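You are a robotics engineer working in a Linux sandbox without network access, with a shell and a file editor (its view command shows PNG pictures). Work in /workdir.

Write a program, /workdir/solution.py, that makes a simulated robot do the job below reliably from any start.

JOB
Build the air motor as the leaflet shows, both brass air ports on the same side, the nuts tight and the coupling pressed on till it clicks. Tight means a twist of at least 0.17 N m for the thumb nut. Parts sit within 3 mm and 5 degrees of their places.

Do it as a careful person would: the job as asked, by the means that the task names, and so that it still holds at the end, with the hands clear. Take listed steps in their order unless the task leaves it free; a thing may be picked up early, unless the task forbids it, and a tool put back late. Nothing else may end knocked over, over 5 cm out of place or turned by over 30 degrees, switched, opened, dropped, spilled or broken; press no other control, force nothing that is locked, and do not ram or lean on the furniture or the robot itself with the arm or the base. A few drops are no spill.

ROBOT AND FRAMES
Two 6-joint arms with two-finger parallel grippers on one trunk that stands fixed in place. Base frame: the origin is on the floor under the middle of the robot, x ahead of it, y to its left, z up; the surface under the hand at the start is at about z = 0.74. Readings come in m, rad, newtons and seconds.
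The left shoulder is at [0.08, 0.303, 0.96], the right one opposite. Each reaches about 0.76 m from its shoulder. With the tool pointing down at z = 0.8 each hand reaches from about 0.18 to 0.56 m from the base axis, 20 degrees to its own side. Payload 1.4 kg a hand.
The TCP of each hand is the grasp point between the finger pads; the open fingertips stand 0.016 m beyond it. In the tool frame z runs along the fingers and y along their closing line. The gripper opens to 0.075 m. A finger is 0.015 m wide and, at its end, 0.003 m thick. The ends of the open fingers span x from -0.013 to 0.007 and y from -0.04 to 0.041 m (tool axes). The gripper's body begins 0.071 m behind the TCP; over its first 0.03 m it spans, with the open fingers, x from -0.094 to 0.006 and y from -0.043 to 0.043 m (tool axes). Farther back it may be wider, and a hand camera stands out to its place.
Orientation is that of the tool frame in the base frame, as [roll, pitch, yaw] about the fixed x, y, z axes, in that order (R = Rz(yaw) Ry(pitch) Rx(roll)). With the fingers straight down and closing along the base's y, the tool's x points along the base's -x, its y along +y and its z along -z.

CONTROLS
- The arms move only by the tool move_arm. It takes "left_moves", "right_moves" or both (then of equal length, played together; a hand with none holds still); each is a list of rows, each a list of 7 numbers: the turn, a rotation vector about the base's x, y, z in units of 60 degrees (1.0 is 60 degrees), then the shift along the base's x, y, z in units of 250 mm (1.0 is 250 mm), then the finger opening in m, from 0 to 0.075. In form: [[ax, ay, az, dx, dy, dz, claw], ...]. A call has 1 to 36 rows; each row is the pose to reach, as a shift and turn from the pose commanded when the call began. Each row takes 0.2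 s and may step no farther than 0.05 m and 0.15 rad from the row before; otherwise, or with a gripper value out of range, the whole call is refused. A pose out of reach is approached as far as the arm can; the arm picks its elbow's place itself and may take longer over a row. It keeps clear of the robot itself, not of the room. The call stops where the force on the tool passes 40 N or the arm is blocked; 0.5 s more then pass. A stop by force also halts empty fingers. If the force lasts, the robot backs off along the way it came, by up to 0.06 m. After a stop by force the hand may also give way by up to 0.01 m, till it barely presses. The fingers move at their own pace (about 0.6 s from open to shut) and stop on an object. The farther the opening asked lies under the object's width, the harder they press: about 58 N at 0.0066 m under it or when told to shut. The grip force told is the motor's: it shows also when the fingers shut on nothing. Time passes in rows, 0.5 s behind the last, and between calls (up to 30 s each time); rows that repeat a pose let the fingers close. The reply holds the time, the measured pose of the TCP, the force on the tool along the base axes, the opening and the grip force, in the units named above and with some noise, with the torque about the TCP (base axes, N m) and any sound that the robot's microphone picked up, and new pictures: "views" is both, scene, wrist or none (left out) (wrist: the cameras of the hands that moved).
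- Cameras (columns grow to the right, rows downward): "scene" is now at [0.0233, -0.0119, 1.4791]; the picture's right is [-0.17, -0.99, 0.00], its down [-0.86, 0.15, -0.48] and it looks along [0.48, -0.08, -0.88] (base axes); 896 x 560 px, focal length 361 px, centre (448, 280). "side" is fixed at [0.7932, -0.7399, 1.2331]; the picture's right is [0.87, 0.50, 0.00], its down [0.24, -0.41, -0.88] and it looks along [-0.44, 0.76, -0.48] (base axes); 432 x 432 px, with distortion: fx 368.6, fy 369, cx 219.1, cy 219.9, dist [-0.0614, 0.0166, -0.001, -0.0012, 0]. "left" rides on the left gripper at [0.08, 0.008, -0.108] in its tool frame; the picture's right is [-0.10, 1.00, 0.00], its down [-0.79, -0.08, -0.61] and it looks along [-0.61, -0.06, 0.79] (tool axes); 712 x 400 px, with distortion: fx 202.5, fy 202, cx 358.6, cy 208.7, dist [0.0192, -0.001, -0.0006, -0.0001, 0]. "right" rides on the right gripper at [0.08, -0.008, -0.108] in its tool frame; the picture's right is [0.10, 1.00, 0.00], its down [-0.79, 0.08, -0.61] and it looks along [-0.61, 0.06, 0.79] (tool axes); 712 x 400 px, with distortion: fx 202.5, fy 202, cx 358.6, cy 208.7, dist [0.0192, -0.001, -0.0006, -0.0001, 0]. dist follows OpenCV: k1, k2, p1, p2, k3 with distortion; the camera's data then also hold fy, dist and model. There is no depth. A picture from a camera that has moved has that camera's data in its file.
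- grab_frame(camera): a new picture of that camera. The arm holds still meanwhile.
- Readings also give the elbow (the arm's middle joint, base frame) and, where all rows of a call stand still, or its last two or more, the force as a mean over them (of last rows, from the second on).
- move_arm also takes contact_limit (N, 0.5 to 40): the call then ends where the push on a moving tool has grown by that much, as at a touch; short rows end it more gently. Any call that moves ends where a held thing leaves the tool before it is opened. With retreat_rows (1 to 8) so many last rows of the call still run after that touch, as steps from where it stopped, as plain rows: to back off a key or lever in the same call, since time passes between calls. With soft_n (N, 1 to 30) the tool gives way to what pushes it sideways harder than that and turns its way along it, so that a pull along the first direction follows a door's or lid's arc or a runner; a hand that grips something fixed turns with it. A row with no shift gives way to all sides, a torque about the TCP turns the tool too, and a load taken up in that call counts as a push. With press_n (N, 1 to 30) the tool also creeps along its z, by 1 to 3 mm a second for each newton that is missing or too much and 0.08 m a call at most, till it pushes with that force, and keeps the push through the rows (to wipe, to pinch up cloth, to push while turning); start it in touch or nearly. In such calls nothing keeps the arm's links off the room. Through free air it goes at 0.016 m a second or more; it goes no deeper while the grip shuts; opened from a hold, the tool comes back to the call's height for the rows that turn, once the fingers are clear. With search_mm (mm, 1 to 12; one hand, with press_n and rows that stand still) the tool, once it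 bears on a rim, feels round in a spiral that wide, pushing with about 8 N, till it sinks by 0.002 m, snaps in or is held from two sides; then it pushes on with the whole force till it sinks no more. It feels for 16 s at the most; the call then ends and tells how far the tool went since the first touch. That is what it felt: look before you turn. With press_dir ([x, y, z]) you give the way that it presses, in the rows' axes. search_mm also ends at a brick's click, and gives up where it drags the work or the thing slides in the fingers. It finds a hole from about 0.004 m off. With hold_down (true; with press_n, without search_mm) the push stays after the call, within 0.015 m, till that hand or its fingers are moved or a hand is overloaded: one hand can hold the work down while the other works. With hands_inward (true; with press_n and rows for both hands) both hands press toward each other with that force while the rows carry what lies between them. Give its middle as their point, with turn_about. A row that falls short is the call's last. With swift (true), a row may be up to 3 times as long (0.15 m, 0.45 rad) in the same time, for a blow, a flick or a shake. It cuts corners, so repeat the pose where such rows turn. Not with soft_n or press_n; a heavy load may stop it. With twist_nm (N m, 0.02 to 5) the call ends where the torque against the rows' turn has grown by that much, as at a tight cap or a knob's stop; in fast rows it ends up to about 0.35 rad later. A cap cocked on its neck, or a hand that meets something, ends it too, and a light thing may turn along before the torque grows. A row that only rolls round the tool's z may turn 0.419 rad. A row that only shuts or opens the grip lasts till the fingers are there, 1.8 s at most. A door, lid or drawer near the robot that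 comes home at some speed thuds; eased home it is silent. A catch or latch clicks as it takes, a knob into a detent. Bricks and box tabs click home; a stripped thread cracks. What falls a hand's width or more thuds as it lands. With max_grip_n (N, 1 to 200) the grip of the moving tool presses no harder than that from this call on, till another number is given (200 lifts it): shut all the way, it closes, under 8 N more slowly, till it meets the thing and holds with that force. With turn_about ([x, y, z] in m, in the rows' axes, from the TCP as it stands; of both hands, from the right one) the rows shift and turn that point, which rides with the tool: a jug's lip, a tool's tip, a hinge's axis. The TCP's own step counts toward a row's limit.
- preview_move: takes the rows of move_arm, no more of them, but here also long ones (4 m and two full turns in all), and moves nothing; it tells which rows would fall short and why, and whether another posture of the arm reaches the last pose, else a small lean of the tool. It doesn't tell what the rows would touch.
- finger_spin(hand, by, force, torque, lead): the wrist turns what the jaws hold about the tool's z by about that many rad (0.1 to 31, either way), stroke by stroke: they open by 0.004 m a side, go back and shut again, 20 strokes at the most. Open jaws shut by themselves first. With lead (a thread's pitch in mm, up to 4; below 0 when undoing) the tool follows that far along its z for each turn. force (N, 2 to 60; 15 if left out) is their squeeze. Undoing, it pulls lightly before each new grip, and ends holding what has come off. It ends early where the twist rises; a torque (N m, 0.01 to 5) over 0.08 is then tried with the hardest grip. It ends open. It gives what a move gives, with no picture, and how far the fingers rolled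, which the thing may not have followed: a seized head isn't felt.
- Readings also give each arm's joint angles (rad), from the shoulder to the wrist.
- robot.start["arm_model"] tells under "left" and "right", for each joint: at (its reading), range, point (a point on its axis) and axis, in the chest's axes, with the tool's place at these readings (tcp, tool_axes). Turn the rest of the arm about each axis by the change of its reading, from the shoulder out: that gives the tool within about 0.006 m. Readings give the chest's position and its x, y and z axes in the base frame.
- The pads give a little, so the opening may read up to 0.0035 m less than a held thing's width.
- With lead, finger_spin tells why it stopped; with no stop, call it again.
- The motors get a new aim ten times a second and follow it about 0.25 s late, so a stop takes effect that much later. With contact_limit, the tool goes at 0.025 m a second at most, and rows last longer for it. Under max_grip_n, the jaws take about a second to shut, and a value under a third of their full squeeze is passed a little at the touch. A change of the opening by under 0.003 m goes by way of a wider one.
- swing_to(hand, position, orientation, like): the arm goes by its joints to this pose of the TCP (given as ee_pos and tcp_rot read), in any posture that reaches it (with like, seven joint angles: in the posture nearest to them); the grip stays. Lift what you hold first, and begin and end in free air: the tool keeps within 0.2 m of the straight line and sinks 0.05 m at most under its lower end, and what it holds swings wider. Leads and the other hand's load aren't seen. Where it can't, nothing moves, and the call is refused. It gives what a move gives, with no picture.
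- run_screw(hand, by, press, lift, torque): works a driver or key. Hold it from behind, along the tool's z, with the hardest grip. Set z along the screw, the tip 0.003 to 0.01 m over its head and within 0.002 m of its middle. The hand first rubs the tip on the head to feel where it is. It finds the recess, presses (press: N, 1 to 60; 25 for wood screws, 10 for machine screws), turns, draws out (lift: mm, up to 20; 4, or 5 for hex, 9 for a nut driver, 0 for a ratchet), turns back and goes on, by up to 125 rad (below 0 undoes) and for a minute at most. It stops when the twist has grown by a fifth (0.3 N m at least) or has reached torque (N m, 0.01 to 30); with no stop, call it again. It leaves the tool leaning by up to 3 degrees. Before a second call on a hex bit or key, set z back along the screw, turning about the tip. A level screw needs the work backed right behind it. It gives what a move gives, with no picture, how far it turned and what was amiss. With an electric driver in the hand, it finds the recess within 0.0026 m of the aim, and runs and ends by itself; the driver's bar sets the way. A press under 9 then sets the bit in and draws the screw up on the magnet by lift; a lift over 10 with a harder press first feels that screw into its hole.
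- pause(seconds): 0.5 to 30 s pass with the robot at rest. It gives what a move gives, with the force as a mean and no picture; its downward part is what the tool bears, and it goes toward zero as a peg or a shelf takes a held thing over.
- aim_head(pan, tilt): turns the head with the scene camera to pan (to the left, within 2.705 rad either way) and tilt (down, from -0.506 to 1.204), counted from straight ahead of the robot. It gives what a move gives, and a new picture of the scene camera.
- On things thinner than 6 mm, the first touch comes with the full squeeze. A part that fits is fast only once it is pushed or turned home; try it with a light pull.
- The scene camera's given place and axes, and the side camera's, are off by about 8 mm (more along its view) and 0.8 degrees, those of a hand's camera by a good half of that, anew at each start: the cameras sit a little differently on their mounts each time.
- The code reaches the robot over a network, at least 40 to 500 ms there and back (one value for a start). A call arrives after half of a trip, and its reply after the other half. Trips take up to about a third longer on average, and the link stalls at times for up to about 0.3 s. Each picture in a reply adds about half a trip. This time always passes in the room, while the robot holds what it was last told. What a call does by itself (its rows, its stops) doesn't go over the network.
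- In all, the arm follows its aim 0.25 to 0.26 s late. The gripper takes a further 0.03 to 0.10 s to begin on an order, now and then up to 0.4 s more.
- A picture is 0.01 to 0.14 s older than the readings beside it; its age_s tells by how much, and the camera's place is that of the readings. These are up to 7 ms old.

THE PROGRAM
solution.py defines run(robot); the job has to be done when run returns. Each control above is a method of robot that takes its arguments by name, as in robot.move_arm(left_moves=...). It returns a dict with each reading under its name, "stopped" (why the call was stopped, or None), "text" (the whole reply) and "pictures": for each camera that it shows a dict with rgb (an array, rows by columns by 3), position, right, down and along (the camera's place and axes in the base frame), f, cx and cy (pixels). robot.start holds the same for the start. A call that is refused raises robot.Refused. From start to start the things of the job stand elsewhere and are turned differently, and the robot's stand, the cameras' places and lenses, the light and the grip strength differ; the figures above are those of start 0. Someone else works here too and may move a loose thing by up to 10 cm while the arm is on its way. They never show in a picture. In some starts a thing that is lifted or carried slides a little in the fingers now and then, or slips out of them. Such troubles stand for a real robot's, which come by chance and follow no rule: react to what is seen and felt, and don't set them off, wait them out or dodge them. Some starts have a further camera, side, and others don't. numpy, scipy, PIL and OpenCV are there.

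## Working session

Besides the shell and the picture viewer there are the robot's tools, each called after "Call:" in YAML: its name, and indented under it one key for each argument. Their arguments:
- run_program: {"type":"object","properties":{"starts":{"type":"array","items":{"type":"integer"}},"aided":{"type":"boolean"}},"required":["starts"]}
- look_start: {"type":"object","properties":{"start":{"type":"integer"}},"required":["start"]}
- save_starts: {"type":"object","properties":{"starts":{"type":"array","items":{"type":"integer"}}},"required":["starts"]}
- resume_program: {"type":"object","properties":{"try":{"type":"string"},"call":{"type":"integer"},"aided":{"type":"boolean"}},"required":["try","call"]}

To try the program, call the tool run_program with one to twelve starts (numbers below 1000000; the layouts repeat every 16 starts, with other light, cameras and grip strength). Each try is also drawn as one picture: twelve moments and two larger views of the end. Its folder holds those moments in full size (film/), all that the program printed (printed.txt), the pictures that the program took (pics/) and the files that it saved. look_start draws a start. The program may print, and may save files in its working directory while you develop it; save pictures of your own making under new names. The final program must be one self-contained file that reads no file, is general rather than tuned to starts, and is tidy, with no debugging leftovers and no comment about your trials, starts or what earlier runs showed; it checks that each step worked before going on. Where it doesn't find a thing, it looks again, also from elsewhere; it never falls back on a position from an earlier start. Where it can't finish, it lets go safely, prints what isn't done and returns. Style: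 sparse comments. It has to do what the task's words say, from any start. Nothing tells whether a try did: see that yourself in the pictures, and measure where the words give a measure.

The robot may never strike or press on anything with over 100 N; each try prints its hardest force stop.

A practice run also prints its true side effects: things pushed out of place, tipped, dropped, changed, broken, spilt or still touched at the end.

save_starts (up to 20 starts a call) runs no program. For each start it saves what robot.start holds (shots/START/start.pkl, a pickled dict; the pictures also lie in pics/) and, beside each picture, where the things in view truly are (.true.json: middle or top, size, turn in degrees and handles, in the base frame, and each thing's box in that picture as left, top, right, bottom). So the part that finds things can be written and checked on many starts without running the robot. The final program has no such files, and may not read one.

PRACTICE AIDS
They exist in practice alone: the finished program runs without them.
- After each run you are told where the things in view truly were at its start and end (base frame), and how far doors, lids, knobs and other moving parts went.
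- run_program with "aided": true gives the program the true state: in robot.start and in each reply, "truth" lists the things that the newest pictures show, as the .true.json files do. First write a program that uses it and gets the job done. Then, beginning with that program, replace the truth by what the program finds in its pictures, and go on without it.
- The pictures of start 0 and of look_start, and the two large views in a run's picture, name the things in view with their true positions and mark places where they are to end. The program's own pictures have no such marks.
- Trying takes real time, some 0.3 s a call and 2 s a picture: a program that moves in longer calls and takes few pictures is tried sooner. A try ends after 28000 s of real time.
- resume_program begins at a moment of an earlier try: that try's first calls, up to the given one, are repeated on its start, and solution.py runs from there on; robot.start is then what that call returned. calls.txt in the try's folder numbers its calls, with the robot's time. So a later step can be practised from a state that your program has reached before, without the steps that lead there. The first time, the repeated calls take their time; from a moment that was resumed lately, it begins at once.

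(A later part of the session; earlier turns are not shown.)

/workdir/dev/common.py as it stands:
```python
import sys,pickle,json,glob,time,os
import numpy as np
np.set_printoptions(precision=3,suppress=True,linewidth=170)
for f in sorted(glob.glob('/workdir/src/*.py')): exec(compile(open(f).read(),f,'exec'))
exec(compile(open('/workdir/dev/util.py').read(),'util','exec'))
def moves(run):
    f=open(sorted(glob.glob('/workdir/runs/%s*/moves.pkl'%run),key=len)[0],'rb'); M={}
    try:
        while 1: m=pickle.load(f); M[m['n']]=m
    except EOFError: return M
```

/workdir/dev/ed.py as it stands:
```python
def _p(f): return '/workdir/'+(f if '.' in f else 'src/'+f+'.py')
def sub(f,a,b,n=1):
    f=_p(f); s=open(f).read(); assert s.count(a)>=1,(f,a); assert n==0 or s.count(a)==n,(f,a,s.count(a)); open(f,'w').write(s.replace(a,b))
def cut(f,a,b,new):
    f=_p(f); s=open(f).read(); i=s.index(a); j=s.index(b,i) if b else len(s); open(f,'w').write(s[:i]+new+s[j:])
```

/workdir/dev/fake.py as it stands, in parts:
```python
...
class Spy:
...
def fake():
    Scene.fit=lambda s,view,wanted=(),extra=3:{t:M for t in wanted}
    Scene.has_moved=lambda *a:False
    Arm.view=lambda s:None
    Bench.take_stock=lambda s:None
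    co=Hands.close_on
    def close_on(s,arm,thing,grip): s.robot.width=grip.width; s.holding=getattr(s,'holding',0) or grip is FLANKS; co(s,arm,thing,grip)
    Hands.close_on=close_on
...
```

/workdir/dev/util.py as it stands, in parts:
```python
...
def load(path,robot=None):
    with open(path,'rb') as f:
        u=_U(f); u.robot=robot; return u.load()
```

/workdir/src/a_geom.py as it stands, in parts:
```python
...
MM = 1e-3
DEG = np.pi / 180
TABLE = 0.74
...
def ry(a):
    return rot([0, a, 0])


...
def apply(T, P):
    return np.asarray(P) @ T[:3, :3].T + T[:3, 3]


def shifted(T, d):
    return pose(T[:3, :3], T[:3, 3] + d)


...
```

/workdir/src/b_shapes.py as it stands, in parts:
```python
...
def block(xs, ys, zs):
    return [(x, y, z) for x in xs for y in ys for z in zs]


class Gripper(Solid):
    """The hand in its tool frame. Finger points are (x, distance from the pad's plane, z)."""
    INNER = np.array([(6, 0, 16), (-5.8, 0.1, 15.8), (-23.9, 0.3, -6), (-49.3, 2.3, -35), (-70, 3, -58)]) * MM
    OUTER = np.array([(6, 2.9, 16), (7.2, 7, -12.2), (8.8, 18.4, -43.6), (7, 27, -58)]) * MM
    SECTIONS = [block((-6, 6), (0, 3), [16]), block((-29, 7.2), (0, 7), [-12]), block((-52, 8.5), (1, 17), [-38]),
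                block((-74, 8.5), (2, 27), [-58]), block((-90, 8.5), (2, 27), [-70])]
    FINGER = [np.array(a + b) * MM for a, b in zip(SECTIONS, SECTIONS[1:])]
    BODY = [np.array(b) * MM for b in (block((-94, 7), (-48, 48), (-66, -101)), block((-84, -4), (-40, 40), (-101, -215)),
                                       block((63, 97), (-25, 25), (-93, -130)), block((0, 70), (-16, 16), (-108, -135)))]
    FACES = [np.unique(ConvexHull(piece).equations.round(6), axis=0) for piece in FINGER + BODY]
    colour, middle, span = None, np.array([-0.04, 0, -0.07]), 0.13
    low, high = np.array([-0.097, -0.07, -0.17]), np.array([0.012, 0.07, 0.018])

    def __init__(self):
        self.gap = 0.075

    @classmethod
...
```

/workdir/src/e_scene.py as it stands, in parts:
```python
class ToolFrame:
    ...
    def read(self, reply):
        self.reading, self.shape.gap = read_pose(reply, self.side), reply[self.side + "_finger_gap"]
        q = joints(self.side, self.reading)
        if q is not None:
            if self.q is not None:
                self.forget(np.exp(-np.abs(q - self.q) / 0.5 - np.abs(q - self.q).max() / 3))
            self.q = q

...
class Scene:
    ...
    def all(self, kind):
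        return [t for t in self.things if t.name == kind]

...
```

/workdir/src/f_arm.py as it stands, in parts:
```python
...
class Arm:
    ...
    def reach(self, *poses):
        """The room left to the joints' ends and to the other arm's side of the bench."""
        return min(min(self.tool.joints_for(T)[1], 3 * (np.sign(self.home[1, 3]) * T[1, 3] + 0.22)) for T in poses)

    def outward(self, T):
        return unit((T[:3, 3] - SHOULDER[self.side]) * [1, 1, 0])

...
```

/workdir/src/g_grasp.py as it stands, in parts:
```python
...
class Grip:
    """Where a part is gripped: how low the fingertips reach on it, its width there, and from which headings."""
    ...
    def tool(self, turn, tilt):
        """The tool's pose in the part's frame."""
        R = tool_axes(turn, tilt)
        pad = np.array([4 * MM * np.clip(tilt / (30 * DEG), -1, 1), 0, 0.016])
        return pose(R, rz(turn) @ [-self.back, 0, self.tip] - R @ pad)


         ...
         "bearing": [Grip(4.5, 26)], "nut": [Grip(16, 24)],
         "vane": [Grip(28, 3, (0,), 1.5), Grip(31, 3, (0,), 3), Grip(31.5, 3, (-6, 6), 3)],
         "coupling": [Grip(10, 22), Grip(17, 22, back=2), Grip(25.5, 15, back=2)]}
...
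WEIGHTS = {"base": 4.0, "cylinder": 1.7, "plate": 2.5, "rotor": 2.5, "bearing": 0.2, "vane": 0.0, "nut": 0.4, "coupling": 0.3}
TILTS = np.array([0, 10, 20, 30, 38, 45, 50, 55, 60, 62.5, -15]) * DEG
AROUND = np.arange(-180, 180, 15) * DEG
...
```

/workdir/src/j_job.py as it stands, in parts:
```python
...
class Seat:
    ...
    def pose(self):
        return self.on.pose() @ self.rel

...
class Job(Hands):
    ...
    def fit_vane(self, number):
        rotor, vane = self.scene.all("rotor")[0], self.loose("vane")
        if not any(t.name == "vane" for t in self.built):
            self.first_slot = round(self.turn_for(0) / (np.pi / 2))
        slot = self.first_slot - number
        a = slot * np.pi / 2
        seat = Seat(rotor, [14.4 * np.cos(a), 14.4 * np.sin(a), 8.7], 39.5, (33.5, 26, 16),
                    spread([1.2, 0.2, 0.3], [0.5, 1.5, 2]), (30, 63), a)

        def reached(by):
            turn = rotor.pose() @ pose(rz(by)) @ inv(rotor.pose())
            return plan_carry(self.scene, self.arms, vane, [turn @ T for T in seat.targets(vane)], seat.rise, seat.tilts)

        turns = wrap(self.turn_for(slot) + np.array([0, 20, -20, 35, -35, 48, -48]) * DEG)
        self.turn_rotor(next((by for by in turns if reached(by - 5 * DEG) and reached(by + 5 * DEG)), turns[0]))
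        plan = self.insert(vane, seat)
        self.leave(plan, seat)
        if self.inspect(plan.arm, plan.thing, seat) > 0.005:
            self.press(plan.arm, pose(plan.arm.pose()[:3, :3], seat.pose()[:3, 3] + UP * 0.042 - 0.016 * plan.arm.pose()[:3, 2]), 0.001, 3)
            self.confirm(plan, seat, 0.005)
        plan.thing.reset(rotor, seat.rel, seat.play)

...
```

```bash
cd /workdir; cat > w/v10.py <<'E'
exec(open('/workdir/dev/fake.py').read().split("if __name__")[0])
job=load(glob.glob('runs/030_start10/ck*.pkl')[0],Spy())
sc=job.scene
v=sc.all('vane')[0]
print(job.right.tool.errors[:16]/DEG, job.right.tool.errors[16:])
def margin(arm,T):
    for d in np.arange(-30,30,0.5):
        if arm.reach(shifted(T,d*MM*arm.outward(T)))<0: return d
for g in (Grip(31.5,3,(0,-6,-10,-14),3),):
    for tilt in (60,62.5,65):
        for turn in g.turns[::2]:
          T=v.pose()@g.tool(turn,tilt*DEG)
          print(tilt,round(turn/DEG),'margin',margin(job.right,T),'floor %.4f'%(min(apply(T,p)[:,2].min() for p in Gripper.BODY)-TABLE))
g=Grip(30,11,(90,),0)
for tilt in (50,55,60):
    T=v.pose()@g.tool(-90*DEG,tilt*DEG); print('edge',tilt,margin(job.left,T))
E
python3 w/v10.py; ls shots | head -30; python3 - <<'E'
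import json,glob
for s in (10,26,42):
  for f in glob.glob('/workdir/shots/%d/**/*scene*.true.json'%s,recursive=True):
    d=json.load(open(f)); d=d if isinstance(d,list) else d.get('things',d)
    for t in d:
        print(s,t['name'],t['centre'],t.get('yaw'))
E
```

```text
[ 0.136 -0.341 -0.298 -2.727 -1.308  0.009  0.199  0.165  0.417  1.2    0.003 -0.005 -0.008 -0.001  0.002 -0.   ] [-0.014  0.001  0.001  0.002 -0.006  0.004 -0.     0.    -0.     0.001 -0.     0.   ]
60 0 margin -10.0 floor 0.0112
60 -6 margin -4.5 floor 0.0113
60 -10 margin -2.5 floor 0.0113
60 -14 margin -1.0 floor 0.0113
62.5 0 margin -3.0 floor 0.0051
62.5 -6 margin 2.0 floor 0.0051
62.5 -10 margin 4.5 floor 0.0052
62.5 -14 margin 5.5 floor 0.0052
65 0 margin 3.0 floor -0.0009
65 -6 margin 8.5 floor -0.0009
65 -10 margin 10.5 floor -0.0009
65 -14 margin 12.0 floor -0.0009
edge 50 -10.5
edge 55 5.5
edge 60 20.0
0
1
10
11
12
13
14
15
2
3
4
5
6
7
8
9
10 motor base [0.415, 0.008, 0.781] -118.0
10 motor cylinder [0.325, 0.196, 0.76] -126.0
10 slotted rotor [0.487, 0.294, 0.779] -174.0
10 end plate [0.461, 0.124, 0.747] -92.0
10 ball bearing [0.354, 0.389, 0.76] -40.0
10 ball bearing [0.41, 0.332, 0.77] -45.0
10 fibre vane [0.615, 0.12, 0.765] 45.0
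10 fibre vane [0.643, 0.092, 0.765] 45.0
10 fibre vane [0.672, 0.063, 0.765] 45.0
10 fibre vane [0.7, 0.035, 0.765] 45.0
10 thumb nut [0.561, -0.199, 0.753] -33.0
10 thumb nut [0.634, 0.186, 0.753] -35.0
10 drive coupling [0.42, 0.217, 0.756] 22.0
10 leaflet [0.633, 0.397, 0.873] -44.0
```

```bash
cd /workdir; ls runs/032_start2/film | head -20; python3 - <<'E'
import cv2,glob,numpy as np
fs=sorted(glob.glob('/workdir/runs/032_start2/film/*'))
for f in fs: print(f[-30:],cv2.imread(f).shape)
E
```

```text
00_0s.png
01_38s.png
02_70s.png
03_110s.png
04_163s.png
05_209s.png
06_294s.png
07_382s.png
08_532s.png
09_731s.png
10_811s.png
11_909s.png
runs/032_start2/film/00_0s.png (400, 640, 3)
uns/032_start2/film/01_38s.png (400, 640, 3)
uns/032_start2/film/02_70s.png (400, 640, 3)
ns/032_start2/film/03_110s.png (400, 640, 3)
ns/032_start2/film/04_163s.png (400, 640, 3)
ns/032_start2/film/05_209s.png (400, 640, 3)
ns/032_start2/film/06_294s.png (400, 640, 3)
ns/032_start2/film/07_382s.png (400, 640, 3)
ns/032_start2/film/08_532s.png (400, 640, 3)
ns/032_start2/film/09_731s.png (400, 640, 3)
ns/032_start2/film/10_811s.png (400, 640, 3)
ns/032_start2/film/11_909s.png (400, 640, 3)
```

View /workdir/runs/032_start2/film.png

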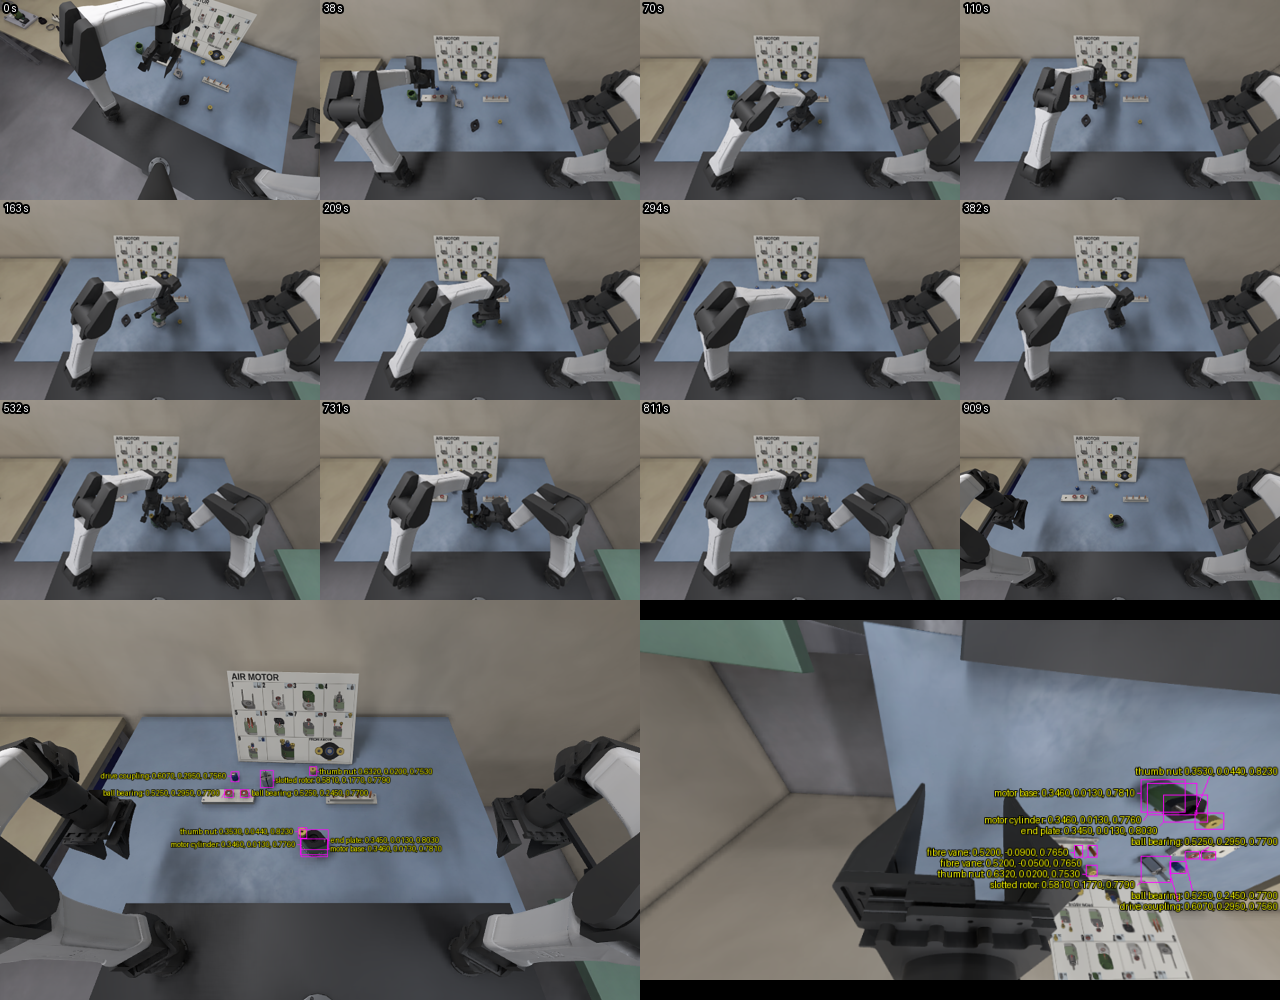

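```bash
cd /workdir; python3 - <<'E'
import cv2,numpy as np
a=cv2.imread('runs/032_start2/film/04_163s.png')[130:290,220:400]
b=cv2.imread('runs/032_start2/film/02_70s.png')[130:290,240:420]
c=cv2.imread('runs/032_start2/film/01_38s.png')[90:250,120:300]
cv2.imwrite('w/a.png',cv2.resize(np.hstack([a,b,c]),None,fx=2.6,fy=2.6,interpolation=cv2.INTER_CUBIC))
E
```

```text
(no output)
```

View /workdir/w/a.png

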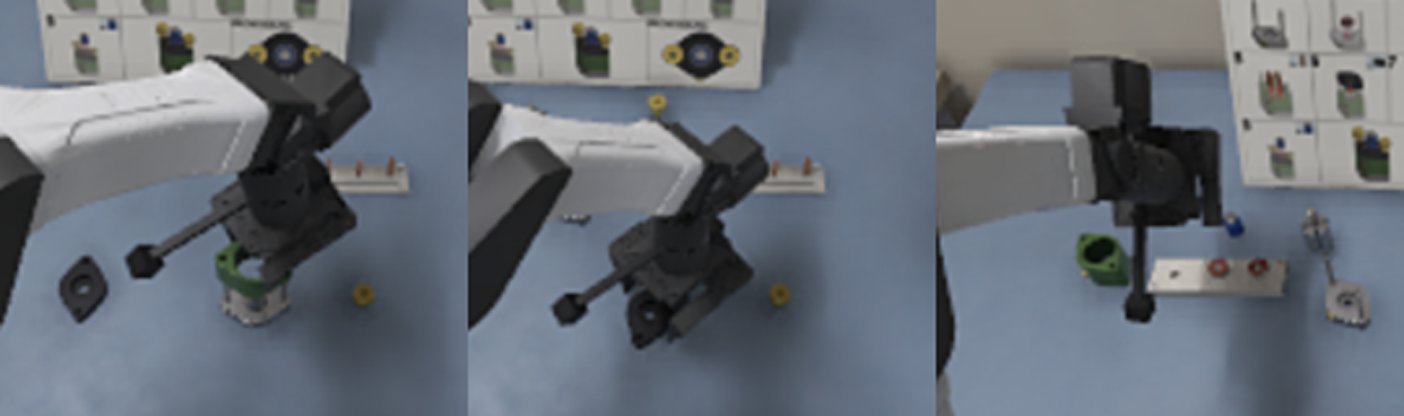

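```bash
cd /workdir; python3 - <<'E'
exec(open('dev/ed.py').read())
sub('b_shapes','''block((63, 97), (-25, 25), (-93, -130)), block((0, 70), (-16, 16), (-108, -135)))]''','''np.array(block((-13, 13), (-23, 23), (2, -25))) @ ry(37.7 * DEG) + [80, 0, -108],
                                       block((0, 75), (-16, 16), (-108, -135)))]''')
sub('g_grasp','60, 62.5, -15]','60, 62, 64, -15]')
sub('g_grasp','Grip(31.5, 3, (-6, 6), 3)','Grip(31.5, 3, (-7, 7), 3)')
sub('j_job','(30, 63), a)','(30, 65), a)')
E
python3 - <<'E'
exec(open('/workdir/dev/common.py').read())
print(Gripper.BODY[2]*1e3)
E
export OMP_NUM_THREADS=1 OPENBLAS_NUM_THREADS=1
python3 dev/fake.py runs/030_start10/ck26.pkl -v 2>&1 | cut -c1-200 | grep -v INSPECT | head -50
```

```text
[[  68.491  -23.    -114.367]
 [  85.002  -23.    -135.73 ]
 [  68.491   23.    -114.367]
 [  85.002   23.    -135.73 ]
 [  89.063  -23.     -98.468]
 [ 105.574  -23.    -119.831]
 [  89.063   23.     -98.468]
 [ 105.574   23.    -119.831]]
030_start10 ok 18s cpu, 1034s, 558 calls [340.0, 0.0] baL0 beL0 cyL1 roL0 vaL38 vaR60 vaR62 vaR64 plL10 beL0 nuR20 nuL30 coL10 relays 0
STEP placing the base
PICK base left 0.59 [419.1, 10.0, 761.0] yaw -151.5 lean 179.7 [340.0, 0.0, 761.0] yaw 57.0 lean 180.0
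STEP the lower bearing
PICK bearing left 1.63 [416.5, 335.3, 786.5] yaw -180.0 lean 180.0 [334.0, 3.3, 772.5] yaw 90.1 lean 180.0
STEP the cylinder
PICK cylinder left 0.72 [330.4, 198.0, 772.0] yaw -158.8 lean 179.3 [334.0, 3.3, 788.0] yaw 57.1 lean 180.0
STEP the rotor
PICK rotor left 0.76 [493.3, 296.6, 810.7] yaw 170.2 lean 179.7 [334.0, 3.3, 818.3] yaw 165.1 lean 180.0
STEP vane 1
TURN -19.999994530832062 left
PICK vane left 3.25 [612.0, 114.9, 792.5] yaw -142.8 lean 141.9 [311.8, 12.6, 818.6] yaw 153.1 lean 142.0
STEP vane 2
TURN 144.9999586517969 left
PICK vane right 3.56 [638.2, 82.7, 785.4] yaw -136.2 lean 119.8 [311.3, -12.6, 811.5] yaw -144.9 lean 120.0
STEP vane 3
TURN 90.00036921883454 left
PICK vane right 6.13 [666.2, 53.9, 785.0] yaw -136.4 lean 118.1 [311.0, -12.8, 811.0] yaw -144.9 lean 118.0
STEP vane 4
TURN 102.99995985754596 left
PICK vane right 6.32 [691.2, 25.5, 788.1] yaw -142.8 lean 116.0 [312.6, -17.6, 814.1] yaw -138.9 lean 116.0
STEP turning the vanes in
TURN 41.99996003510465 right
STEP turning the vanes in
TURN 89.99995654194232 left
STEP the end plate
PICK plate left 0.85 [464.7, 127.3, 758.5] yaw 117.5 lean 170.0 [333.3, 4.5, 814.5] yaw 120.1 lean 170.0
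STEP the upper bearing
PICK bearing left 1.64 [360.8, 392.6, 776.5] yaw 165.0 lean 180.0 [334.0, 3.3, 832.0] yaw 135.1 lean 180.0
STEP starting nut 1
PICK nut right 0.61 [558.7, -198.4, 771.9] yaw -165.0 lean 160.0 [332.0, -30.8, 848.9] yaw -134.9 lean 160.0
STEP starting nut 2
PICK nut left 0.99 [634.2, 186.9, 771.9] yaw 180.0 lean 150.0 [330.8, 38.5, 848.9] yaw 135.1 lean 150.0
STEP running down nut 1
STEP running down nut 2
STEP tightening nut 1
HOLD [332.5, 14.0, 795.5] yaw 98.1 lean 120.0
STEP tightening nut 2
HOLD [332.5, -7.5, 795.5] yaw -97.9 lean 120.0
STEP the coupling
PICK coupling left 0.58 [423.4, 220.2, 766.1] yaw 165.0 lean 170.0 [334.0, 4.7, 846.5] yaw 90.1 lean 170.0
```

Call:
run_program:
  starts: [16,18,19,20,21,23,26,27,30,31]
  aided: true

```text
start 16: the program ran to its end; ended at 543 s after 318 calls; force stops 0; side effects: vm rotor is still touched; picture: runs/033_start16/film.png
truly, at the start (base frame, m): motor base middle [0.398, -0.231, 0.781], turned 7.0 degrees; motor cylinder middle [0.491, -0.011, 0.76], turned -147.0 degrees; slotted rotor middle [0.643, 0.226, 0.779], turned -76.0 degrees; end plate middle [0.235, -0.333, 0.747], turned 13.0 degrees; ball bearing middle [0.525, 0.145, 0.77], turned -90.0 degrees; ball bearing middle [0.525, 0.095, 0.77], turned -90.0 degrees; fibre vane middle [0.52, -0.2, 0.765], turned 0.0 degrees; fibre vane middle [0.52, -0.24, 0.765], turned 0.0 degrees; fibre vane middle [0.52, -0.28, 0.765], turned 0.0 degrees; fibre vane middle [0.52, -0.32, 0.765], turned 0.0 degrees; thumb nut middle [0.624, -0.144, 0.753], turned -10.0 degrees; thumb nut middle [0.628, -0.325, 0.753], turned -129.0 degrees; drive coupling middle [0.392, -0.086, 0.756], turned 109.0 degrees
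truly, at the end (base frame, m): motor base middle [0.384, 0.024, 0.781], turned 123.0 degrees; motor cylinder middle [0.384, 0.025, 0.776], turned 123.0 degrees; slotted rotor middle [0.328, 0.009, 0.87], turned -74.0 degrees; end plate middle [0.235, -0.333, 0.747], turned 13.0 degrees; ball bearing middle [0.525, 0.145, 0.77], turned -90.0 degrees; fibre vane middle [0.52, -0.2, 0.765], turned 0.0 degrees; fibre vane middle [0.52, -0.24, 0.765], turned 0.0 degrees; fibre vane middle [0.52, -0.28, 0.765], turned 0.0 degrees; fibre vane middle [0.52, -0.32, 0.765], turned 0.0 degrees; thumb nut middle [0.624, -0.144, 0.753], turned -10.0 degrees; thumb nut middle [0.628, -0.325, 0.753], turned -129.0 degrees; drive coupling middle [0.392, -0.086, 0.756], turned 109.0 degrees
FAILED at 3 Trouble('the motor is not where it was')

start 18: the program ran to its end; ended at 1614 s after 874 calls; force stops 2, the hardest at 40 N; side effects: none; picture: runs/033_start18/film.png
truly, at the start (base frame, m): motor base middle [0.485, 0.132, 0.781], turned -140.0 degrees; motor cylinder middle [0.543, 0.45, 0.76], turned -132.0 degrees; slotted rotor middle [0.581, 0.177, 0.779], turned -74.0 degrees; end plate middle [0.333, 0.025, 0.747], turned -19.0 degrees; ball bearing middle [0.525, 0.295, 0.77], turned -90.0 degrees; ball bearing middle [0.525, 0.245, 0.77], turned -90.0 degrees; fibre vane middle [0.52, -0.05, 0.765], turned 0.0 degrees; fibre vane middle [0.52, -0.09, 0.765], turned 0.0 degrees; fibre vane middle [0.52, -0.13, 0.765], turned 0.0 degrees; fibre vane middle [0.52, -0.17, 0.765], turned 0.0 degrees; thumb nut middle [0.632, 0.02, 0.753], turned 140.0 degrees; thumb nut middle [0.351, -0.122, 0.753], turned 20.0 degrees; drive coupling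 middle [0.607, 0.295, 0.756], turned -59.0 degrees
truly, at the end (base frame, m): motor base middle [0.34, 0.003, 0.781], turned 77.0 degrees; motor cylinder middle [0.34, 0.003, 0.776], turned 77.0 degrees; slotted rotor middle [0.338, 0.003, 0.786], turned -10.0 degrees; end plate middle [0.338, 0.003, 0.803], turned -102.0 degrees; ball bearing middle [0.338, 0.003, 0.806], turned -146.0 degrees; ball bearing middle [0.338, 0.003, 0.752], turned -137.0 degrees; fibre vane middle [0.336, -0.01, 0.775], turned 77.0 degrees; fibre vane middle [0.324, 0.006, 0.775], turned -13.0 degrees; fibre vane middle [0.34, 0.016, 0.775], turned -101.0 degrees; fibre vane middle [0.351, 0.001, 0.775], turned 169.0 degrees; thumb nut middle [0.346, 0.034, 0.823], turned 12.0 degrees; thumb nut middle [0.331, -0.028, 0.823], turned -35.0 degrees; drive coupling middle [0.607, 0.295, 0.756], turned -59.0 degrees; leaflet middle [0.774, 0.084, 0.873], turned -92.0 degrees
FAILED at 18 Trouble('the left arm was stopped: stopped in row 3 (left hand): the force on the tool passed its limit at 40 N (the readings are from after the stop); the commanded pose is now the measured one')

start 19: the program ran to its end; ended at 1532 s after 855 calls; force stops 0; side effects: none; picture: runs/033_start19/film.png
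truly, at the start (base frame, m): motor base middle [0.469, 0.176, 0.781], turned -123.0 degrees; motor cylinder middle [0.357, 0.1, 0.76], turned 72.0 degrees; slotted rotor middle [0.384, 0.301, 0.779], turned 124.0 degrees; end plate middle [0.501, -0.305, 0.747], turned -34.0 degrees; ball bearing middle [0.569, 0.261, 0.765], turned -87.0 degrees; ball bearing middle [0.575, 0.195, 0.77], turned -90.0 degrees; fibre vane middle [0.57, -0.1, 0.765], turned 0.0 degrees; fibre vane middle [0.57, -0.14, 0.765], turned 0.0 degrees; fibre vane middle [0.57, -0.18, 0.765], turned 0.0 degrees; fibre vane middle [0.57, -0.22, 0.765], turned 0.0 degrees; thumb nut middle [0.411, -0.13, 0.753], turned 176.0 degrees; thumb nut middle [0.505, -0.138, 0.753], turned -20.0 degrees; drive coupling middle [0.759, 0.297, 0.756], turned 156.0 degrees
truly, at the end (base frame, m): motor base middle [0.337, -0.025, 0.781], turned 82.0 degrees; motor cylinder middle [0.337, -0.025, 0.776], turned 82.0 degrees; slotted rotor middle [0.335, -0.024, 0.786], turned 170.0 degrees; end plate middle [0.335, -0.025, 0.803], turned 82.0 degrees; ball bearing middle [0.335, -0.025, 0.806], turned -64.0 degrees; ball bearing middle [0.335, -0.025, 0.752], turned -64.0 degrees; fibre vane middle [0.332, -0.037, 0.775], turned 78.0 degrees; fibre vane middle [0.321, -0.022, 0.775], turned -13.0 degrees; fibre vane middle [0.337, -0.012, 0.775], turned -101.0 degrees; fibre vane middle [0.347, -0.027, 0.775], turned 169.0 degrees; thumb nut middle [0.331, -0.056, 0.823], turned 105.0 degrees; thumb nut middle [0.339, 0.007, 0.823], turned -74.0 degrees; drive coupling middle [0.822, 0.23, 0.751], turned -71.0 degrees
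FAILED at 18 Trouble('no hand can take the coupling')

start 20: the program ran to its end; ended at 66 s after 29 calls; force stops 0; side effects: none; picture: runs/033_start20/film.png
truly, at the start (base frame, m): motor base middle [0.547, 0.023, 0.781], turned 19.0 degrees; motor cylinder middle [0.367, 0.156, 0.76], turned -72.0 degrees; slotted rotor middle [0.381, 0.283, 0.779], turned 139.0 degrees; end plate middle [0.427, -0.051, 0.747], turned -164.0 degrees; ball bearing middle [0.525, 0.194, 0.77], turned -98.0 degrees; ball bearing middle [0.525, 0.145, 0.77], turned -90.0 degrees; fibre vane middle [0.52, -0.15, 0.765], turned 0.0 degrees; fibre vane middle [0.52, -0.19, 0.765], turned 0.0 degrees; fibre vane middle [0.52, -0.23, 0.765], turned 0.0 degrees; fibre vane middle [0.52, -0.27, 0.765], turned 0.0 degrees; thumb nut middle [0.436, -0.251, 0.753], turned -169.0 degrees; thumb nut middle [0.267, -0.066, 0.753], turned -32.0 degrees; drive coupling middle [0.41, 0.346, 0.756], turned 3.0 degrees
truly, at the end (base frame, m): motor base middle [0.547, 0.023, 0.781], turned 19.0 degrees; motor cylinder middle [0.367, 0.156, 0.76], turned -72.0 degrees; slotted rotor middle [0.381, 0.283, 0.779], turned 139.0 degrees; end plate middle [0.427, -0.051, 0.747], turned -164.0 degrees; ball bearing middle [0.525, 0.194, 0.77], turned -98.0 degrees; ball bearing middle [0.525, 0.145, 0.77], turned -90.0 degrees; fibre vane middle [0.52, -0.15, 0.765], turned 0.0 degrees; fibre vane middle [0.52, -0.19, 0.765], turned 0.0 degrees; fibre vane middle [0.52, -0.23, 0.765], turned 0.0 degrees; fibre vane middle [0.52, -0.27, 0.765], turned 0.0 degrees; thumb nut middle [0.436, -0.251, 0.753], turned -169.0 degrees; thumb nut middle [0.267, -0.066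, 0.753], turned -32.0 degrees; drive coupling middle [0.41, 0.346, 0.756], turned 3.0 degrees; leaflet middle [0.742, -0.069, 0.873], turned -94.0 degrees
FAILED at 0 Trouble('the bearing is not to be seen')

start 21: the program ran to its end; ended at 1757 s after 834 calls; force stops 0; side effects: none; picture: runs/033_start21/film.png
truly, at the start (base frame, m): motor base middle [0.408, 0.246, 0.781], turned 79.0 degrees; motor cylinder middle [0.303, 0.403, 0.76], turned -7.0 degrees; slotted rotor middle [0.26, 0.231, 0.779], turned -134.0 degrees; end plate middle [0.334, 0.122, 0.747], turned 117.0 degrees; ball bearing middle [0.521, 0.436, 0.76], turned -100.0 degrees; ball bearing middle [0.525, 0.345, 0.77], turned -90.0 degrees; fibre vane middle [0.52, 0.05, 0.765], turned 0.0 degrees; fibre vane middle [0.52, 0.01, 0.765], turned 0.0 degrees; fibre vane middle [0.52, -0.03, 0.765], turned 0.0 degrees; fibre vane middle [0.52, -0.07, 0.765], turned 0.0 degrees; thumb nut middle [0.575, 0.225, 0.753], turned -76.0 degrees; thumb nut middle [0.604, 0.003, 0.753], turned 15.0 degrees; drive coupling middle [0.587, 0.388, 0.756], turned -66.0 degrees
truly, at the end (base frame, m): motor base middle [0.34, 0.004, 0.781], turned 72.0 degrees; motor cylinder middle [0.34, 0.004, 0.776], turned 71.0 degrees; slotted rotor middle [0.339, 0.004, 0.786], turned -17.0 degrees; end plate middle [0.338, 0.004, 0.803], turned 72.0 degrees; ball bearing middle [0.339, 0.004, 0.806], turned -163.0 degrees; ball bearing middle [0.339, 0.005, 0.752], turned 173.0 degrees; fibre vane middle [0.342, 0.017, 0.775], turned -108.0 degrees; fibre vane middle [0.335, -0.008, 0.775], turned 72.0 degrees; fibre vane middle [0.326, 0.008, 0.775], turned -17.0 degrees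; fibre vane middle [0.351, 0.001, 0.775], turned 162.0 degrees; thumb nut middle [0.349, 0.035, 0.823], turned -174.0 degrees; thumb nut middle [0.328, -0.026, 0.823], turned -85.0 degrees; drive coupling middle [0.338, 0.004, 0.828], turned -70.0 degrees
DONE

start 23: the program ran to its end; ended at 874 s after 469 calls; force stops 0; side effects: none; picture: runs/033_start23/film.png
truly, at the start (base frame, m): motor base middle [0.504, -0.004, 0.781], turned -161.0 degrees; motor cylinder middle [0.542, 0.105, 0.76], turned -1.0 degrees; slotted rotor middle [0.362, 0.329, 0.779], turned 73.0 degrees; end plate middle [0.409, -0.201, 0.747], turned -102.0 degrees; ball bearing middle [0.524, 0.281, 0.76], turned -89.0 degrees; ball bearing middle [0.525, 0.195, 0.77], turned -90.0 degrees; fibre vane middle [0.52, -0.1, 0.765], turned 0.0 degrees; fibre vane middle [0.52, -0.14, 0.765], turned 0.0 degrees; fibre vane middle [0.52, -0.18, 0.765], turned 0.0 degrees; fibre vane middle [0.52, -0.22, 0.765], turned 0.0 degrees; thumb nut middle [0.477, -0.291, 0.753], turned 66.0 degrees; thumb nut middle [0.617, -0.362, 0.753], turned 103.0 degrees; drive coupling middle [0.686, 0.227, 0.756], turned -179.0 degrees; leaflet middle [0.74, -0.053, 0.873], turned -89.0 degrees
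truly, at the end (base frame, m): motor base middle [0.339, 0.0, 0.781], turned 90.0 degrees; motor cylinder middle [0.339, 0.0, 0.776], turned 91.0 degrees; slotted rotor middle [0.338, 0.0, 0.786], turned 87.0 degrees; end plate middle [0.338, 0.0, 0.803], turned -90.0 degrees; ball bearing middle [0.338, 0.0, 0.806], turned -90.0 degrees; ball bearing middle [0.338, 0.0, 0.752], turned -123.0 degrees; fibre vane middle [0.337, -0.015, 0.775], turned 84.0 degrees; fibre vane middle [0.324, 0.001, 0.775], turned -6.0 degrees; fibre vane middle [0.338, 0.013, 0.775], turned -95.0 degrees; fibre vane middle [0.35, -0.001, 0.775], turned 175.0 degrees; thumb nut middle [0.533, -0.292, 0.752], turned 77.0 degrees; thumb nut middle [0.617, -0.362, 0.753], turned 103.0 degrees; drive coupling middle [0.686, 0.227, 0.756], turned -179.0 degrees; leaflet middle [0.74, -0.053, 0.873], turned -89.0 degrees
FAILED at 12 Trouble('the nut is not where it was')

start 26: the program ran to its end; ended at 363 s after 190 calls; force stops 0; side effects: none; picture: runs/033_start26/film.png
truly, at the start (base frame, m): motor base middle [0.415, 0.008, 0.781], turned -118.0 degrees; motor cylinder middle [0.325, 0.196, 0.76], turned -126.0 degrees; slotted rotor middle [0.487, 0.294, 0.779], turned -174.0 degrees; end plate middle [0.461, 0.124, 0.747], turned -92.0 degrees; ball bearing middle [0.354, 0.389, 0.76], turned -40.0 degrees; ball bearing middle [0.41, 0.332, 0.77], turned -45.0 degrees; fibre vane middle [0.615, 0.12, 0.765], turned 45.0 degrees; fibre vane middle [0.643, 0.092, 0.765], turned 45.0 degrees; fibre vane middle [0.672, 0.063, 0.765], turned 45.0 degrees; fibre vane middle [0.7, 0.035, 0.765], turned 45.0 degrees; thumb nut middle [0.561, -0.199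, 0.753], turned -33.0 degrees; thumb nut middle [0.634, 0.186, 0.753], turned -35.0 degrees; drive coupling middle [0.42, 0.217, 0.756], turned 22.0 degrees; leaflet middle [0.633, 0.397, 0.873], turned -44.0 degrees
truly, at the end (base frame, m): motor base middle [0.34, 0.001, 0.781], turned 91.0 degrees; motor cylinder middle [0.34, 0.001, 0.776], turned 91.0 degrees; slotted rotor middle [0.338, 0.001, 0.786], turned -179.0 degrees; end plate middle [0.461, 0.124, 0.747], turned -92.0 degrees; ball bearing middle [0.354, 0.389, 0.76], turned -40.0 degrees; ball bearing middle [0.338, 0.001, 0.752], turned -136.0 degrees; fibre vane middle [0.324, 0.192, 0.741], turned -61.0 degrees; fibre vane middle [0.643, 0.092, 0.765], turned 45.0 degrees; fibre vane middle [0.672, 0.063, 0.765], turned 45.0 degrees; fibre vane middle [0.7, 0.035, 0.765], turned 45.0 degrees; thumb nut middle [0.561, -0.199, 0.753], turned -33.0 degrees; thumb nut middle [0.634, 0.186, 0.753], turned -35.0 degrees; drive coupling middle [0.42, 0.217, 0.756], turned 22.0 degrees; leaflet middle [0.633, 0.397, 0.873], turned -44.0 degrees
FAILED at 4 Trouble('the vane is not to be seen')

start 27: the program ran to its end; ended at 883 s after 520 calls; force stops 1, the hardest at 40 N; side effects: none; picture: runs/033_start27/film.png
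truly, at the start (base frame, m): motor base middle [0.386, -0.144, 0.781], turned -15.0 degrees; motor cylinder middle [0.433, 0.088, 0.76], turned -44.0 degrees; slotted rotor middle [0.532, 0.09, 0.779], turned 129.0 degrees; end plate middle [0.609, -0.336, 0.747], turned 78.0 degrees; ball bearing middle [0.523, 0.22, 0.76], turned -80.0 degrees; ball bearing middle [0.527, 0.169, 0.76], turned -87.0 degrees; fibre vane middle [0.52, -0.15, 0.765], turned 0.0 degrees; fibre vane middle [0.52, -0.19, 0.765], turned 0.0 degrees; fibre vane middle [0.52, -0.23, 0.765], turned 0.0 degrees; fibre vane middle [0.52, -0.27, 0.765], turned 0.0 degrees; thumb nut middle [0.364, -0.392, 0.753], turned -43.0 degrees; thumb nut middle [0.472, -0.001, 0.753], turned -87.0 degrees; drive coupling middle [0.341, 0.37, 0.756], turned 110.0 degrees
truly, at the end (base frame, m): motor base middle [0.342, 0.007, 0.781], turned 91.0 degrees; motor cylinder middle [0.341, 0.007, 0.776], turned 91.0 degrees; slotted rotor middle [0.34, 0.007, 0.786], turned -179.0 degrees; end plate middle [0.34, 0.007, 0.803], turned 91.0 degrees; ball bearing middle [0.34, 0.007, 0.806], turned -67.0 degrees; ball bearing middle [0.34, 0.007, 0.752], turned -122.0 degrees; fibre vane middle [0.34, -0.008, 0.775], turned 87.0 degrees; fibre vane middle [0.327, 0.007, 0.775], turned -2.0 degrees; fibre vane middle [0.34, 0.02, 0.775], turned -92.0 degrees; fibre vane middle [0.353, 0.007, 0.775], turned 178.0 degrees; thumb nut middle [0.364, -0.392, 0.753], turned -43.0 degrees; thumb nut middle [0.472, -0.001, 0.753], turned -87.0 degrees; drive coupling middle [0.341, 0.37, 0.756], turned 110.0 degrees
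FAILED at 11 ValueError('min() iterable argument is empty')

start 30: the program ran to its end; ended at 562 s after 278 calls; force stops 0; side effects: vm rotor is still touched; picture: runs/033_start30/film.png
truly, at the start (base frame, m): motor base middle [0.496, 0.078, 0.781], turned 125.0 degrees; motor cylinder middle [0.322, 0.198, 0.76], turned -87.0 degrees; slotted rotor middle [0.427, 0.269, 0.779], turned 119.0 degrees; end plate middle [0.345, 0.081, 0.747], turned -9.0 degrees; ball bearing middle [0.525, 0.245, 0.77], turned -90.0 degrees; ball bearing middle [0.525, 0.195, 0.77], turned -90.0 degrees; fibre vane middle [0.52, -0.1, 0.765], turned 0.0 degrees; fibre vane middle [0.52, -0.14, 0.765], turned 0.0 degrees; fibre vane middle [0.52, -0.18, 0.765], turned 0.0 degrees; fibre vane middle [0.52, -0.22, 0.765], turned 0.0 degrees; thumb nut middle [0.434, -0.06, 0.753], turned 4.0 degrees; thumb nut middle [0.453, -0.181, 0.753], turned 11.0 degrees; drive coupling middle [0.617, 0.253, 0.756], turned 119.0 degrees
truly, at the end (base frame, m): motor base middle [0.342, -0.015, 0.781], turned 89.0 degrees; motor cylinder middle [0.342, -0.015, 0.776], turned 89.0 degrees; slotted rotor middle [0.342, -0.015, 0.825], turned 90.0 degrees; end plate middle [0.345, 0.081, 0.747], turned -9.0 degrees; ball bearing middle [0.525, 0.245, 0.77], turned -90.0 degrees; ball bearing middle [0.341, -0.015, 0.752], turned -137.0 degrees; fibre vane middle [0.52, -0.1, 0.765], turned 0.0 degrees; fibre vane middle [0.52, -0.14, 0.765], turned 0.0 degrees; fibre vane middle [0.52, -0.18, 0.765], turned 0.0 degrees; fibre vane middle [0.52, -0.22, 0.765], turned 0.0 degrees; thumb nut middle [0.434, -0.06, 0.753], turned 4.0 degrees; thumb nut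 middle [0.453, -0.181, 0.753], turned 11.0 degrees; drive coupling middle [0.617, 0.253, 0.756], turned 119.0 degrees; leaflet middle [0.732, -0.001, 0.873], turned -91.0 degrees
FAILED at 3 Trouble('the rotor does not go in')

start 31: the program ran to its end; ended at 1496 s after 832 calls; force stops 0; side effects: none; picture: runs/033_start31/film.png
truly, at the start (base frame, m): motor base middle [0.503, 0.047, 0.781], turned -1.0 degrees; motor cylinder middle [0.39, 0.286, 0.76], turned 170.0 degrees; slotted rotor middle [0.43, 0.401, 0.779], turned -75.0 degrees; end plate middle [0.377, -0.01, 0.747], turned -18.0 degrees; ball bearing middle [0.528, 0.312, 0.765], turned -91.0 degrees; ball bearing middle [0.525, 0.245, 0.77], turned -90.0 degrees; fibre vane middle [0.52, -0.05, 0.765], turned 0.0 degrees; fibre vane middle [0.52, -0.09, 0.765], turned 0.0 degrees; fibre vane middle [0.52, -0.13, 0.765], turned 0.0 degrees; fibre vane middle [0.52, -0.17, 0.765], turned 0.0 degrees; thumb nut middle [0.382, -0.079, 0.753], turned -178.0 degrees; thumb nut middle [0.604, -0.136, 0.753], turned 94.0 degrees; drive coupling middle [0.463, 0.218, 0.756], turned 100.0 degrees
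truly, at the end (base frame, m): motor base middle [0.346, 0.002, 0.781], turned 82.0 degrees; motor cylinder middle [0.346, 0.001, 0.776], turned 83.0 degrees; slotted rotor middle [0.345, 0.001, 0.786], turned -12.0 degrees; end plate middle [0.344, 0.002, 0.803], turned -97.0 degrees; ball bearing middle [0.345, 0.001, 0.806], turned 139.0 degrees; ball bearing middle [0.345, 0.001, 0.752], turned -175.0 degrees; fibre vane middle [0.342, -0.011, 0.775], turned 76.0 degrees; fibre vane middle [0.332, 0.004, 0.775], turned -12.0 degrees; fibre vane middle [0.347, 0.014, 0.775], turned -104.0 degrees; fibre vane middle [0.357, -0.001, 0.775], turned 168.0 degrees; thumb nut middle [0.34, -0.03, 0.823], turned 107.0 degrees; thumb nut middle [0.349, 0.034, 0.823], turned 62.0 degrees; drive coupling middle [0.345, 0.001, 0.828], turned 3.0 degrees
DONE
```

```bash
cd /workdir; awk 'NR%8==1' w/mem.log | head -14; for s in 16 18 19 20 21 23 26 27 30 31; do echo == $s; grep -E "TROUBLE|MOVED|FOUND|FLIP|RELAY|heard|stopped|left the|slip" runs/033_start$s/dev.log | cut -c1-170 | head -22; done
```

```text
21:13:44 353 2 0.34 0.43 0.26 2/120 7238
21:22:09 1815 38 2.70 2.43 1.35 3/164 7409
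21:30:09 1402 26 1.39 2.10 1.72 2/149 7502
21:38:10 1057 18 0.28 0.97 1.35 2/140 7586
21:46:10 1045 18 0.36 0.38 0.88 1/138 7650
21:54:11 1072 18 0.03 0.15 0.56 2/139 7715
22:02:11 1100 18 0.04 0.12 0.37 1/138 7779
22:10:12 1107 18 0.08 0.11 0.26 2/138 7843
22:18:12 890 14 0.06 0.06 0.16 4/133 7917
== 16
 100  189.4 TROUBLE the bearing does not go in
 150  268.1   MOVED cylinder cylinder [-4.2, 3.3, 0.4, 0.1, 0.0, -0.0] 1.27 > 1.26
 163  287.7   MOVED cylinder cylinder [-0.5, 0.3, -6.6, 0.8, 1.2, -0.4] 1.23 > 0.64
 163  287.7   MOVED base base [4.1, 18.9, 0.1, 0.3, 0.1, 16.2] 0.94 > 0.29
 167  293.2   MOVED base base [-0.5, -1.6, 0.6, -0.0, 0.0, 6.2] 1.02 > 0.77
 198  358.1 TROUBLE the cylinder does not go in
 245  430.1 RELAY
 246  435.0   <move_arm> ['stopped in row 7 (left hand): the held thing left the tool; the commanded pose is now the measured one']
 246  435.0 TROUBLE the left arm was stopped: stopped in row 7 (left hand): the held thing left the tool; the commanded pose is now the measured one
 251  443.1 RELAY
 253  452.1   MOVED rotor rotor [0.5, 1.6, -1.0, 0.1, -0.0, -9.9] 0.90 > 0.74
 290  501.2 TROUBLE the motor is not where it was
 318  543.3 TROUBLE the motor is not where it was
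== 18
  80  140.1   MOVED bearing bearing [0.1, -1.8, 0.0, -0.0, -0.0, 0.8] 1.03 > 1.01
 113  193.2   MOVED cylinder cylinder [-1.5, -1.5, -0.1, -0.0, 0.1, 0.3] 1.26 > 1.24
 117  197.3   MOVED cylinder cylinder [1.0, 1.7, 0.1, 0.0, 0.1, -0.4] 1.26 > 1.26
 455  755.5 TROUBLE the nut is not where it was
 460  766.5   FOUND nut [634.1, 15.0, 739.9] yaw -0.0 lean 0.1 -> [642.5, 70.7, 740.0] yaw 0.0 lean 0.0 1.17
 476  791.7 TROUBLE the motor is not where it was
 723 1377.7   <move_arm> ['stopped in row 3 (right hand): the torque grew by the amount asked; the commanded pose is now the measured one']
 766 1442.5   <move_arm> ['stopped in row 2 (right hand): the torque grew by the amount asked; the commanded pose is now the measured one']
 798 1494.1   MOVED base cylinder [-1.4, -1.6, 0.1, 0.0, -0.0, -0.4] 1.30 > 1.28
 843 1564.6   <move_arm> ['stopped in row 9 (left hand): the torque grew by the amount asked; the commanded pose is now the measured one']
 868 1606.2   MOVED coupling coupling [10.2, 1.3, 0.1, 0.0, -0.0, 0.1] 1.07 > 0.22
 868 1606.2 TROUBLE the coupling is not where it was
 871 1610.7   <move_arm> ['stops so far: 1, the hardest at 40 N', 'stopped in row 4 (left hand): the force on the tool passed its limit at 40 N (the readings are from aft
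 871 1610.7 TROUBLE the left arm was stopped: stopped in row 4 (left hand): the force on the tool passed its limit at 40 N (the readings are from after the stop); the com
 874 1614.0   <move_arm> ['stops so far: 2, the hardest at 40 N', 'stopped in row 3 (left hand): the force on the tool passed its limit at 40 N (the readings are from aft
 874 1614.0 TROUBLE the left arm was stopped: stopped in row 3 (left hand): the force on the tool passed its limit at 40 N (the readings are from after the stop); the com
    raise Trouble("the %s arm was stopped: %s" % (self.side, reply["stopped"]))
<run_path>.Trouble: the left arm was stopped: stopped in row 3 (left hand): the force on the tool passed its limit at 40 N (the readings are from after the stop); the com
== 19
  17   39.1   FLIP base -80.0437395853493
 669 1258.2   <move_arm> ['stopped in row 3 (right hand): the torque grew by the amount asked; the commanded pose is now the measured one']
 685 1278.3   <move_arm> ['stopped in row 3 (right hand): the torque grew by the amount asked; the commanded pose is now the measured one']
 701 1298.3   <move_arm> ['stopped in row 4 (right hand): the torque grew by the amount asked; the commanded pose is now the measured one']
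 717 1318.5   <move_arm> ['stopped in row 3 (right hand): the torque grew by the amount asked; the commanded pose is now the measured one']
 791 1428.9   <move_arm> ['stopped in row 8 (left hand): the torque grew by the amount asked; the commanded pose is now the measured one']
 807 1450.9   <move_arm> ['stopped in row 8 (left hand): the torque grew by the amount asked; the commanded pose is now the measured one']
 833 1491.7 RELAY
 842 1505.1   MOVED coupling coupling [1.3, -1.7, -0.3, -0.0, 0.0, 0.3] 1.28 > 1.23
 843 1506.6 TROUBLE the fingers missed the coupling
 848 1517.0   FOUND coupling [767.0, 295.0, 740.1] yaw -0.2 lean 0.0 -> [823.2, 227.2, 740.0] yaw -0.0 lean 0.0 1.10
 853 1526.6 TROUBLE the coupling is not to be seen
 855 1532.3 RELAY
 855 1532.3 TROUBLE no hand can take the coupling
== 20
  17   40.5   FLIP base -60.763719615172064
== 21
  17   44.1   FLIP base -36.72304129440712
  96  188.2   MOVED cylinder cylinder [-1.2, 0.8, -7.0, 0.8, 1.0, 0.0] 1.17 > 0.46
 116  227.3   MOVED rotor rotor [-0.0, -0.1, 0.0, 0.0, 0.1, -11.7] 0.96 > 0.75
 140  274.9 TROUBLE the rotor sticks
 680 1487.5   <move_arm> ['stopped in row 8 (right hand): the torque grew by the amount asked; the commanded pose is now the measured one']
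 761 1634.3   <move_arm> ['stopped in row 8 (left hand): the torque grew by the amount asked; the commanded pose is now the measured one']
 777 1657.9   <move_arm> ['stopped in row 2 (left hand): the torque grew by the amount asked; the commanded pose is now the measured one']
 822 1737.5   <move_arm> ['heard: snap']
== 23
 176  324.8 TROUBLE the vane sticks
 453  838.1 TROUBLE the nut is not where it was
 458  848.0   FOUND nut [478.3, -292.2, 740.0] yaw 0.0 lean 0.1 -> [522.5, -289.5, 740.0] yaw 0.0 lean 0.0 0.91
 462  858.0 TROUBLE the nut is not to be seen
 469  873.5 TROUBLE the nut is not where it was
== 26
 168  320.1 TROUBLE the vane sticks
 181  340.9 TROUBLE the vane did not stay where it was put
 186  351.6   FOUND vane [343.3, 197.8, 740.0] yaw -60.4 lean 0.0 -> [329.1, 190.2, 740.0] yaw 120.3 lean 0.1 1.03
 190  362.1 TROUBLE the vane is not to be seen
== 27
  15   32.6   FLIP base -39.941019132551716
  94  179.5 TROUBLE the bearing does not go in
 126  231.1   MOVED bearing bearing [-0.6, 1.1, 0.9, 3.8, 2.2, -0.0] 0.70 > 0.63
 149  282.1 TROUBLE the bearing does not go in
 515  874.0   <move_arm> ['stops so far: 1, the hardest at 40 N', 'stopped in row 2 (left hand): the force on the tool passed its limit at 40 N (the readings are from aft
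 515  874.0 TROUBLE the left arm was stopped: stopped in row 2 (left hand): the force on the tool passed its limit at 40 N (the readings are from after the stop); the com
== 30
  13   34.4   FLIP base -33.759821525328654
  29   66.7 TROUBLE a pose is out of reach
 168  330.5 TROUBLE the rotor does not go in
 223  445.8 TROUBLE the rotor does not go in
 278  561.7 TROUBLE the rotor does not go in
== 31
 110  192.7 TROUBLE the cylinder is not where it was
 115  200.8   FOUND cylinder [382.1, 281.8, 740.0] yaw 171.0 lean 0.1 -> [350.2, 343.4, 740.0] yaw 169.2 lean 0.2 1.27
 684 1279.6   <move_arm> ['stopped in row 9 (right hand): the torque grew by the amount asked; the commanded pose is now the measured one']
 758 1389.6   <move_arm> ['stopped in row 9 (left hand): the torque grew by the amount asked; the commanded pose is now the measured one']
 774 1408.7   <move_arm> ['stopped in row 2 (left hand): the torque grew by the amount asked; the commanded pose is now the measured one']
 820 1479.5   <move_arm> ['heard: snap']
```

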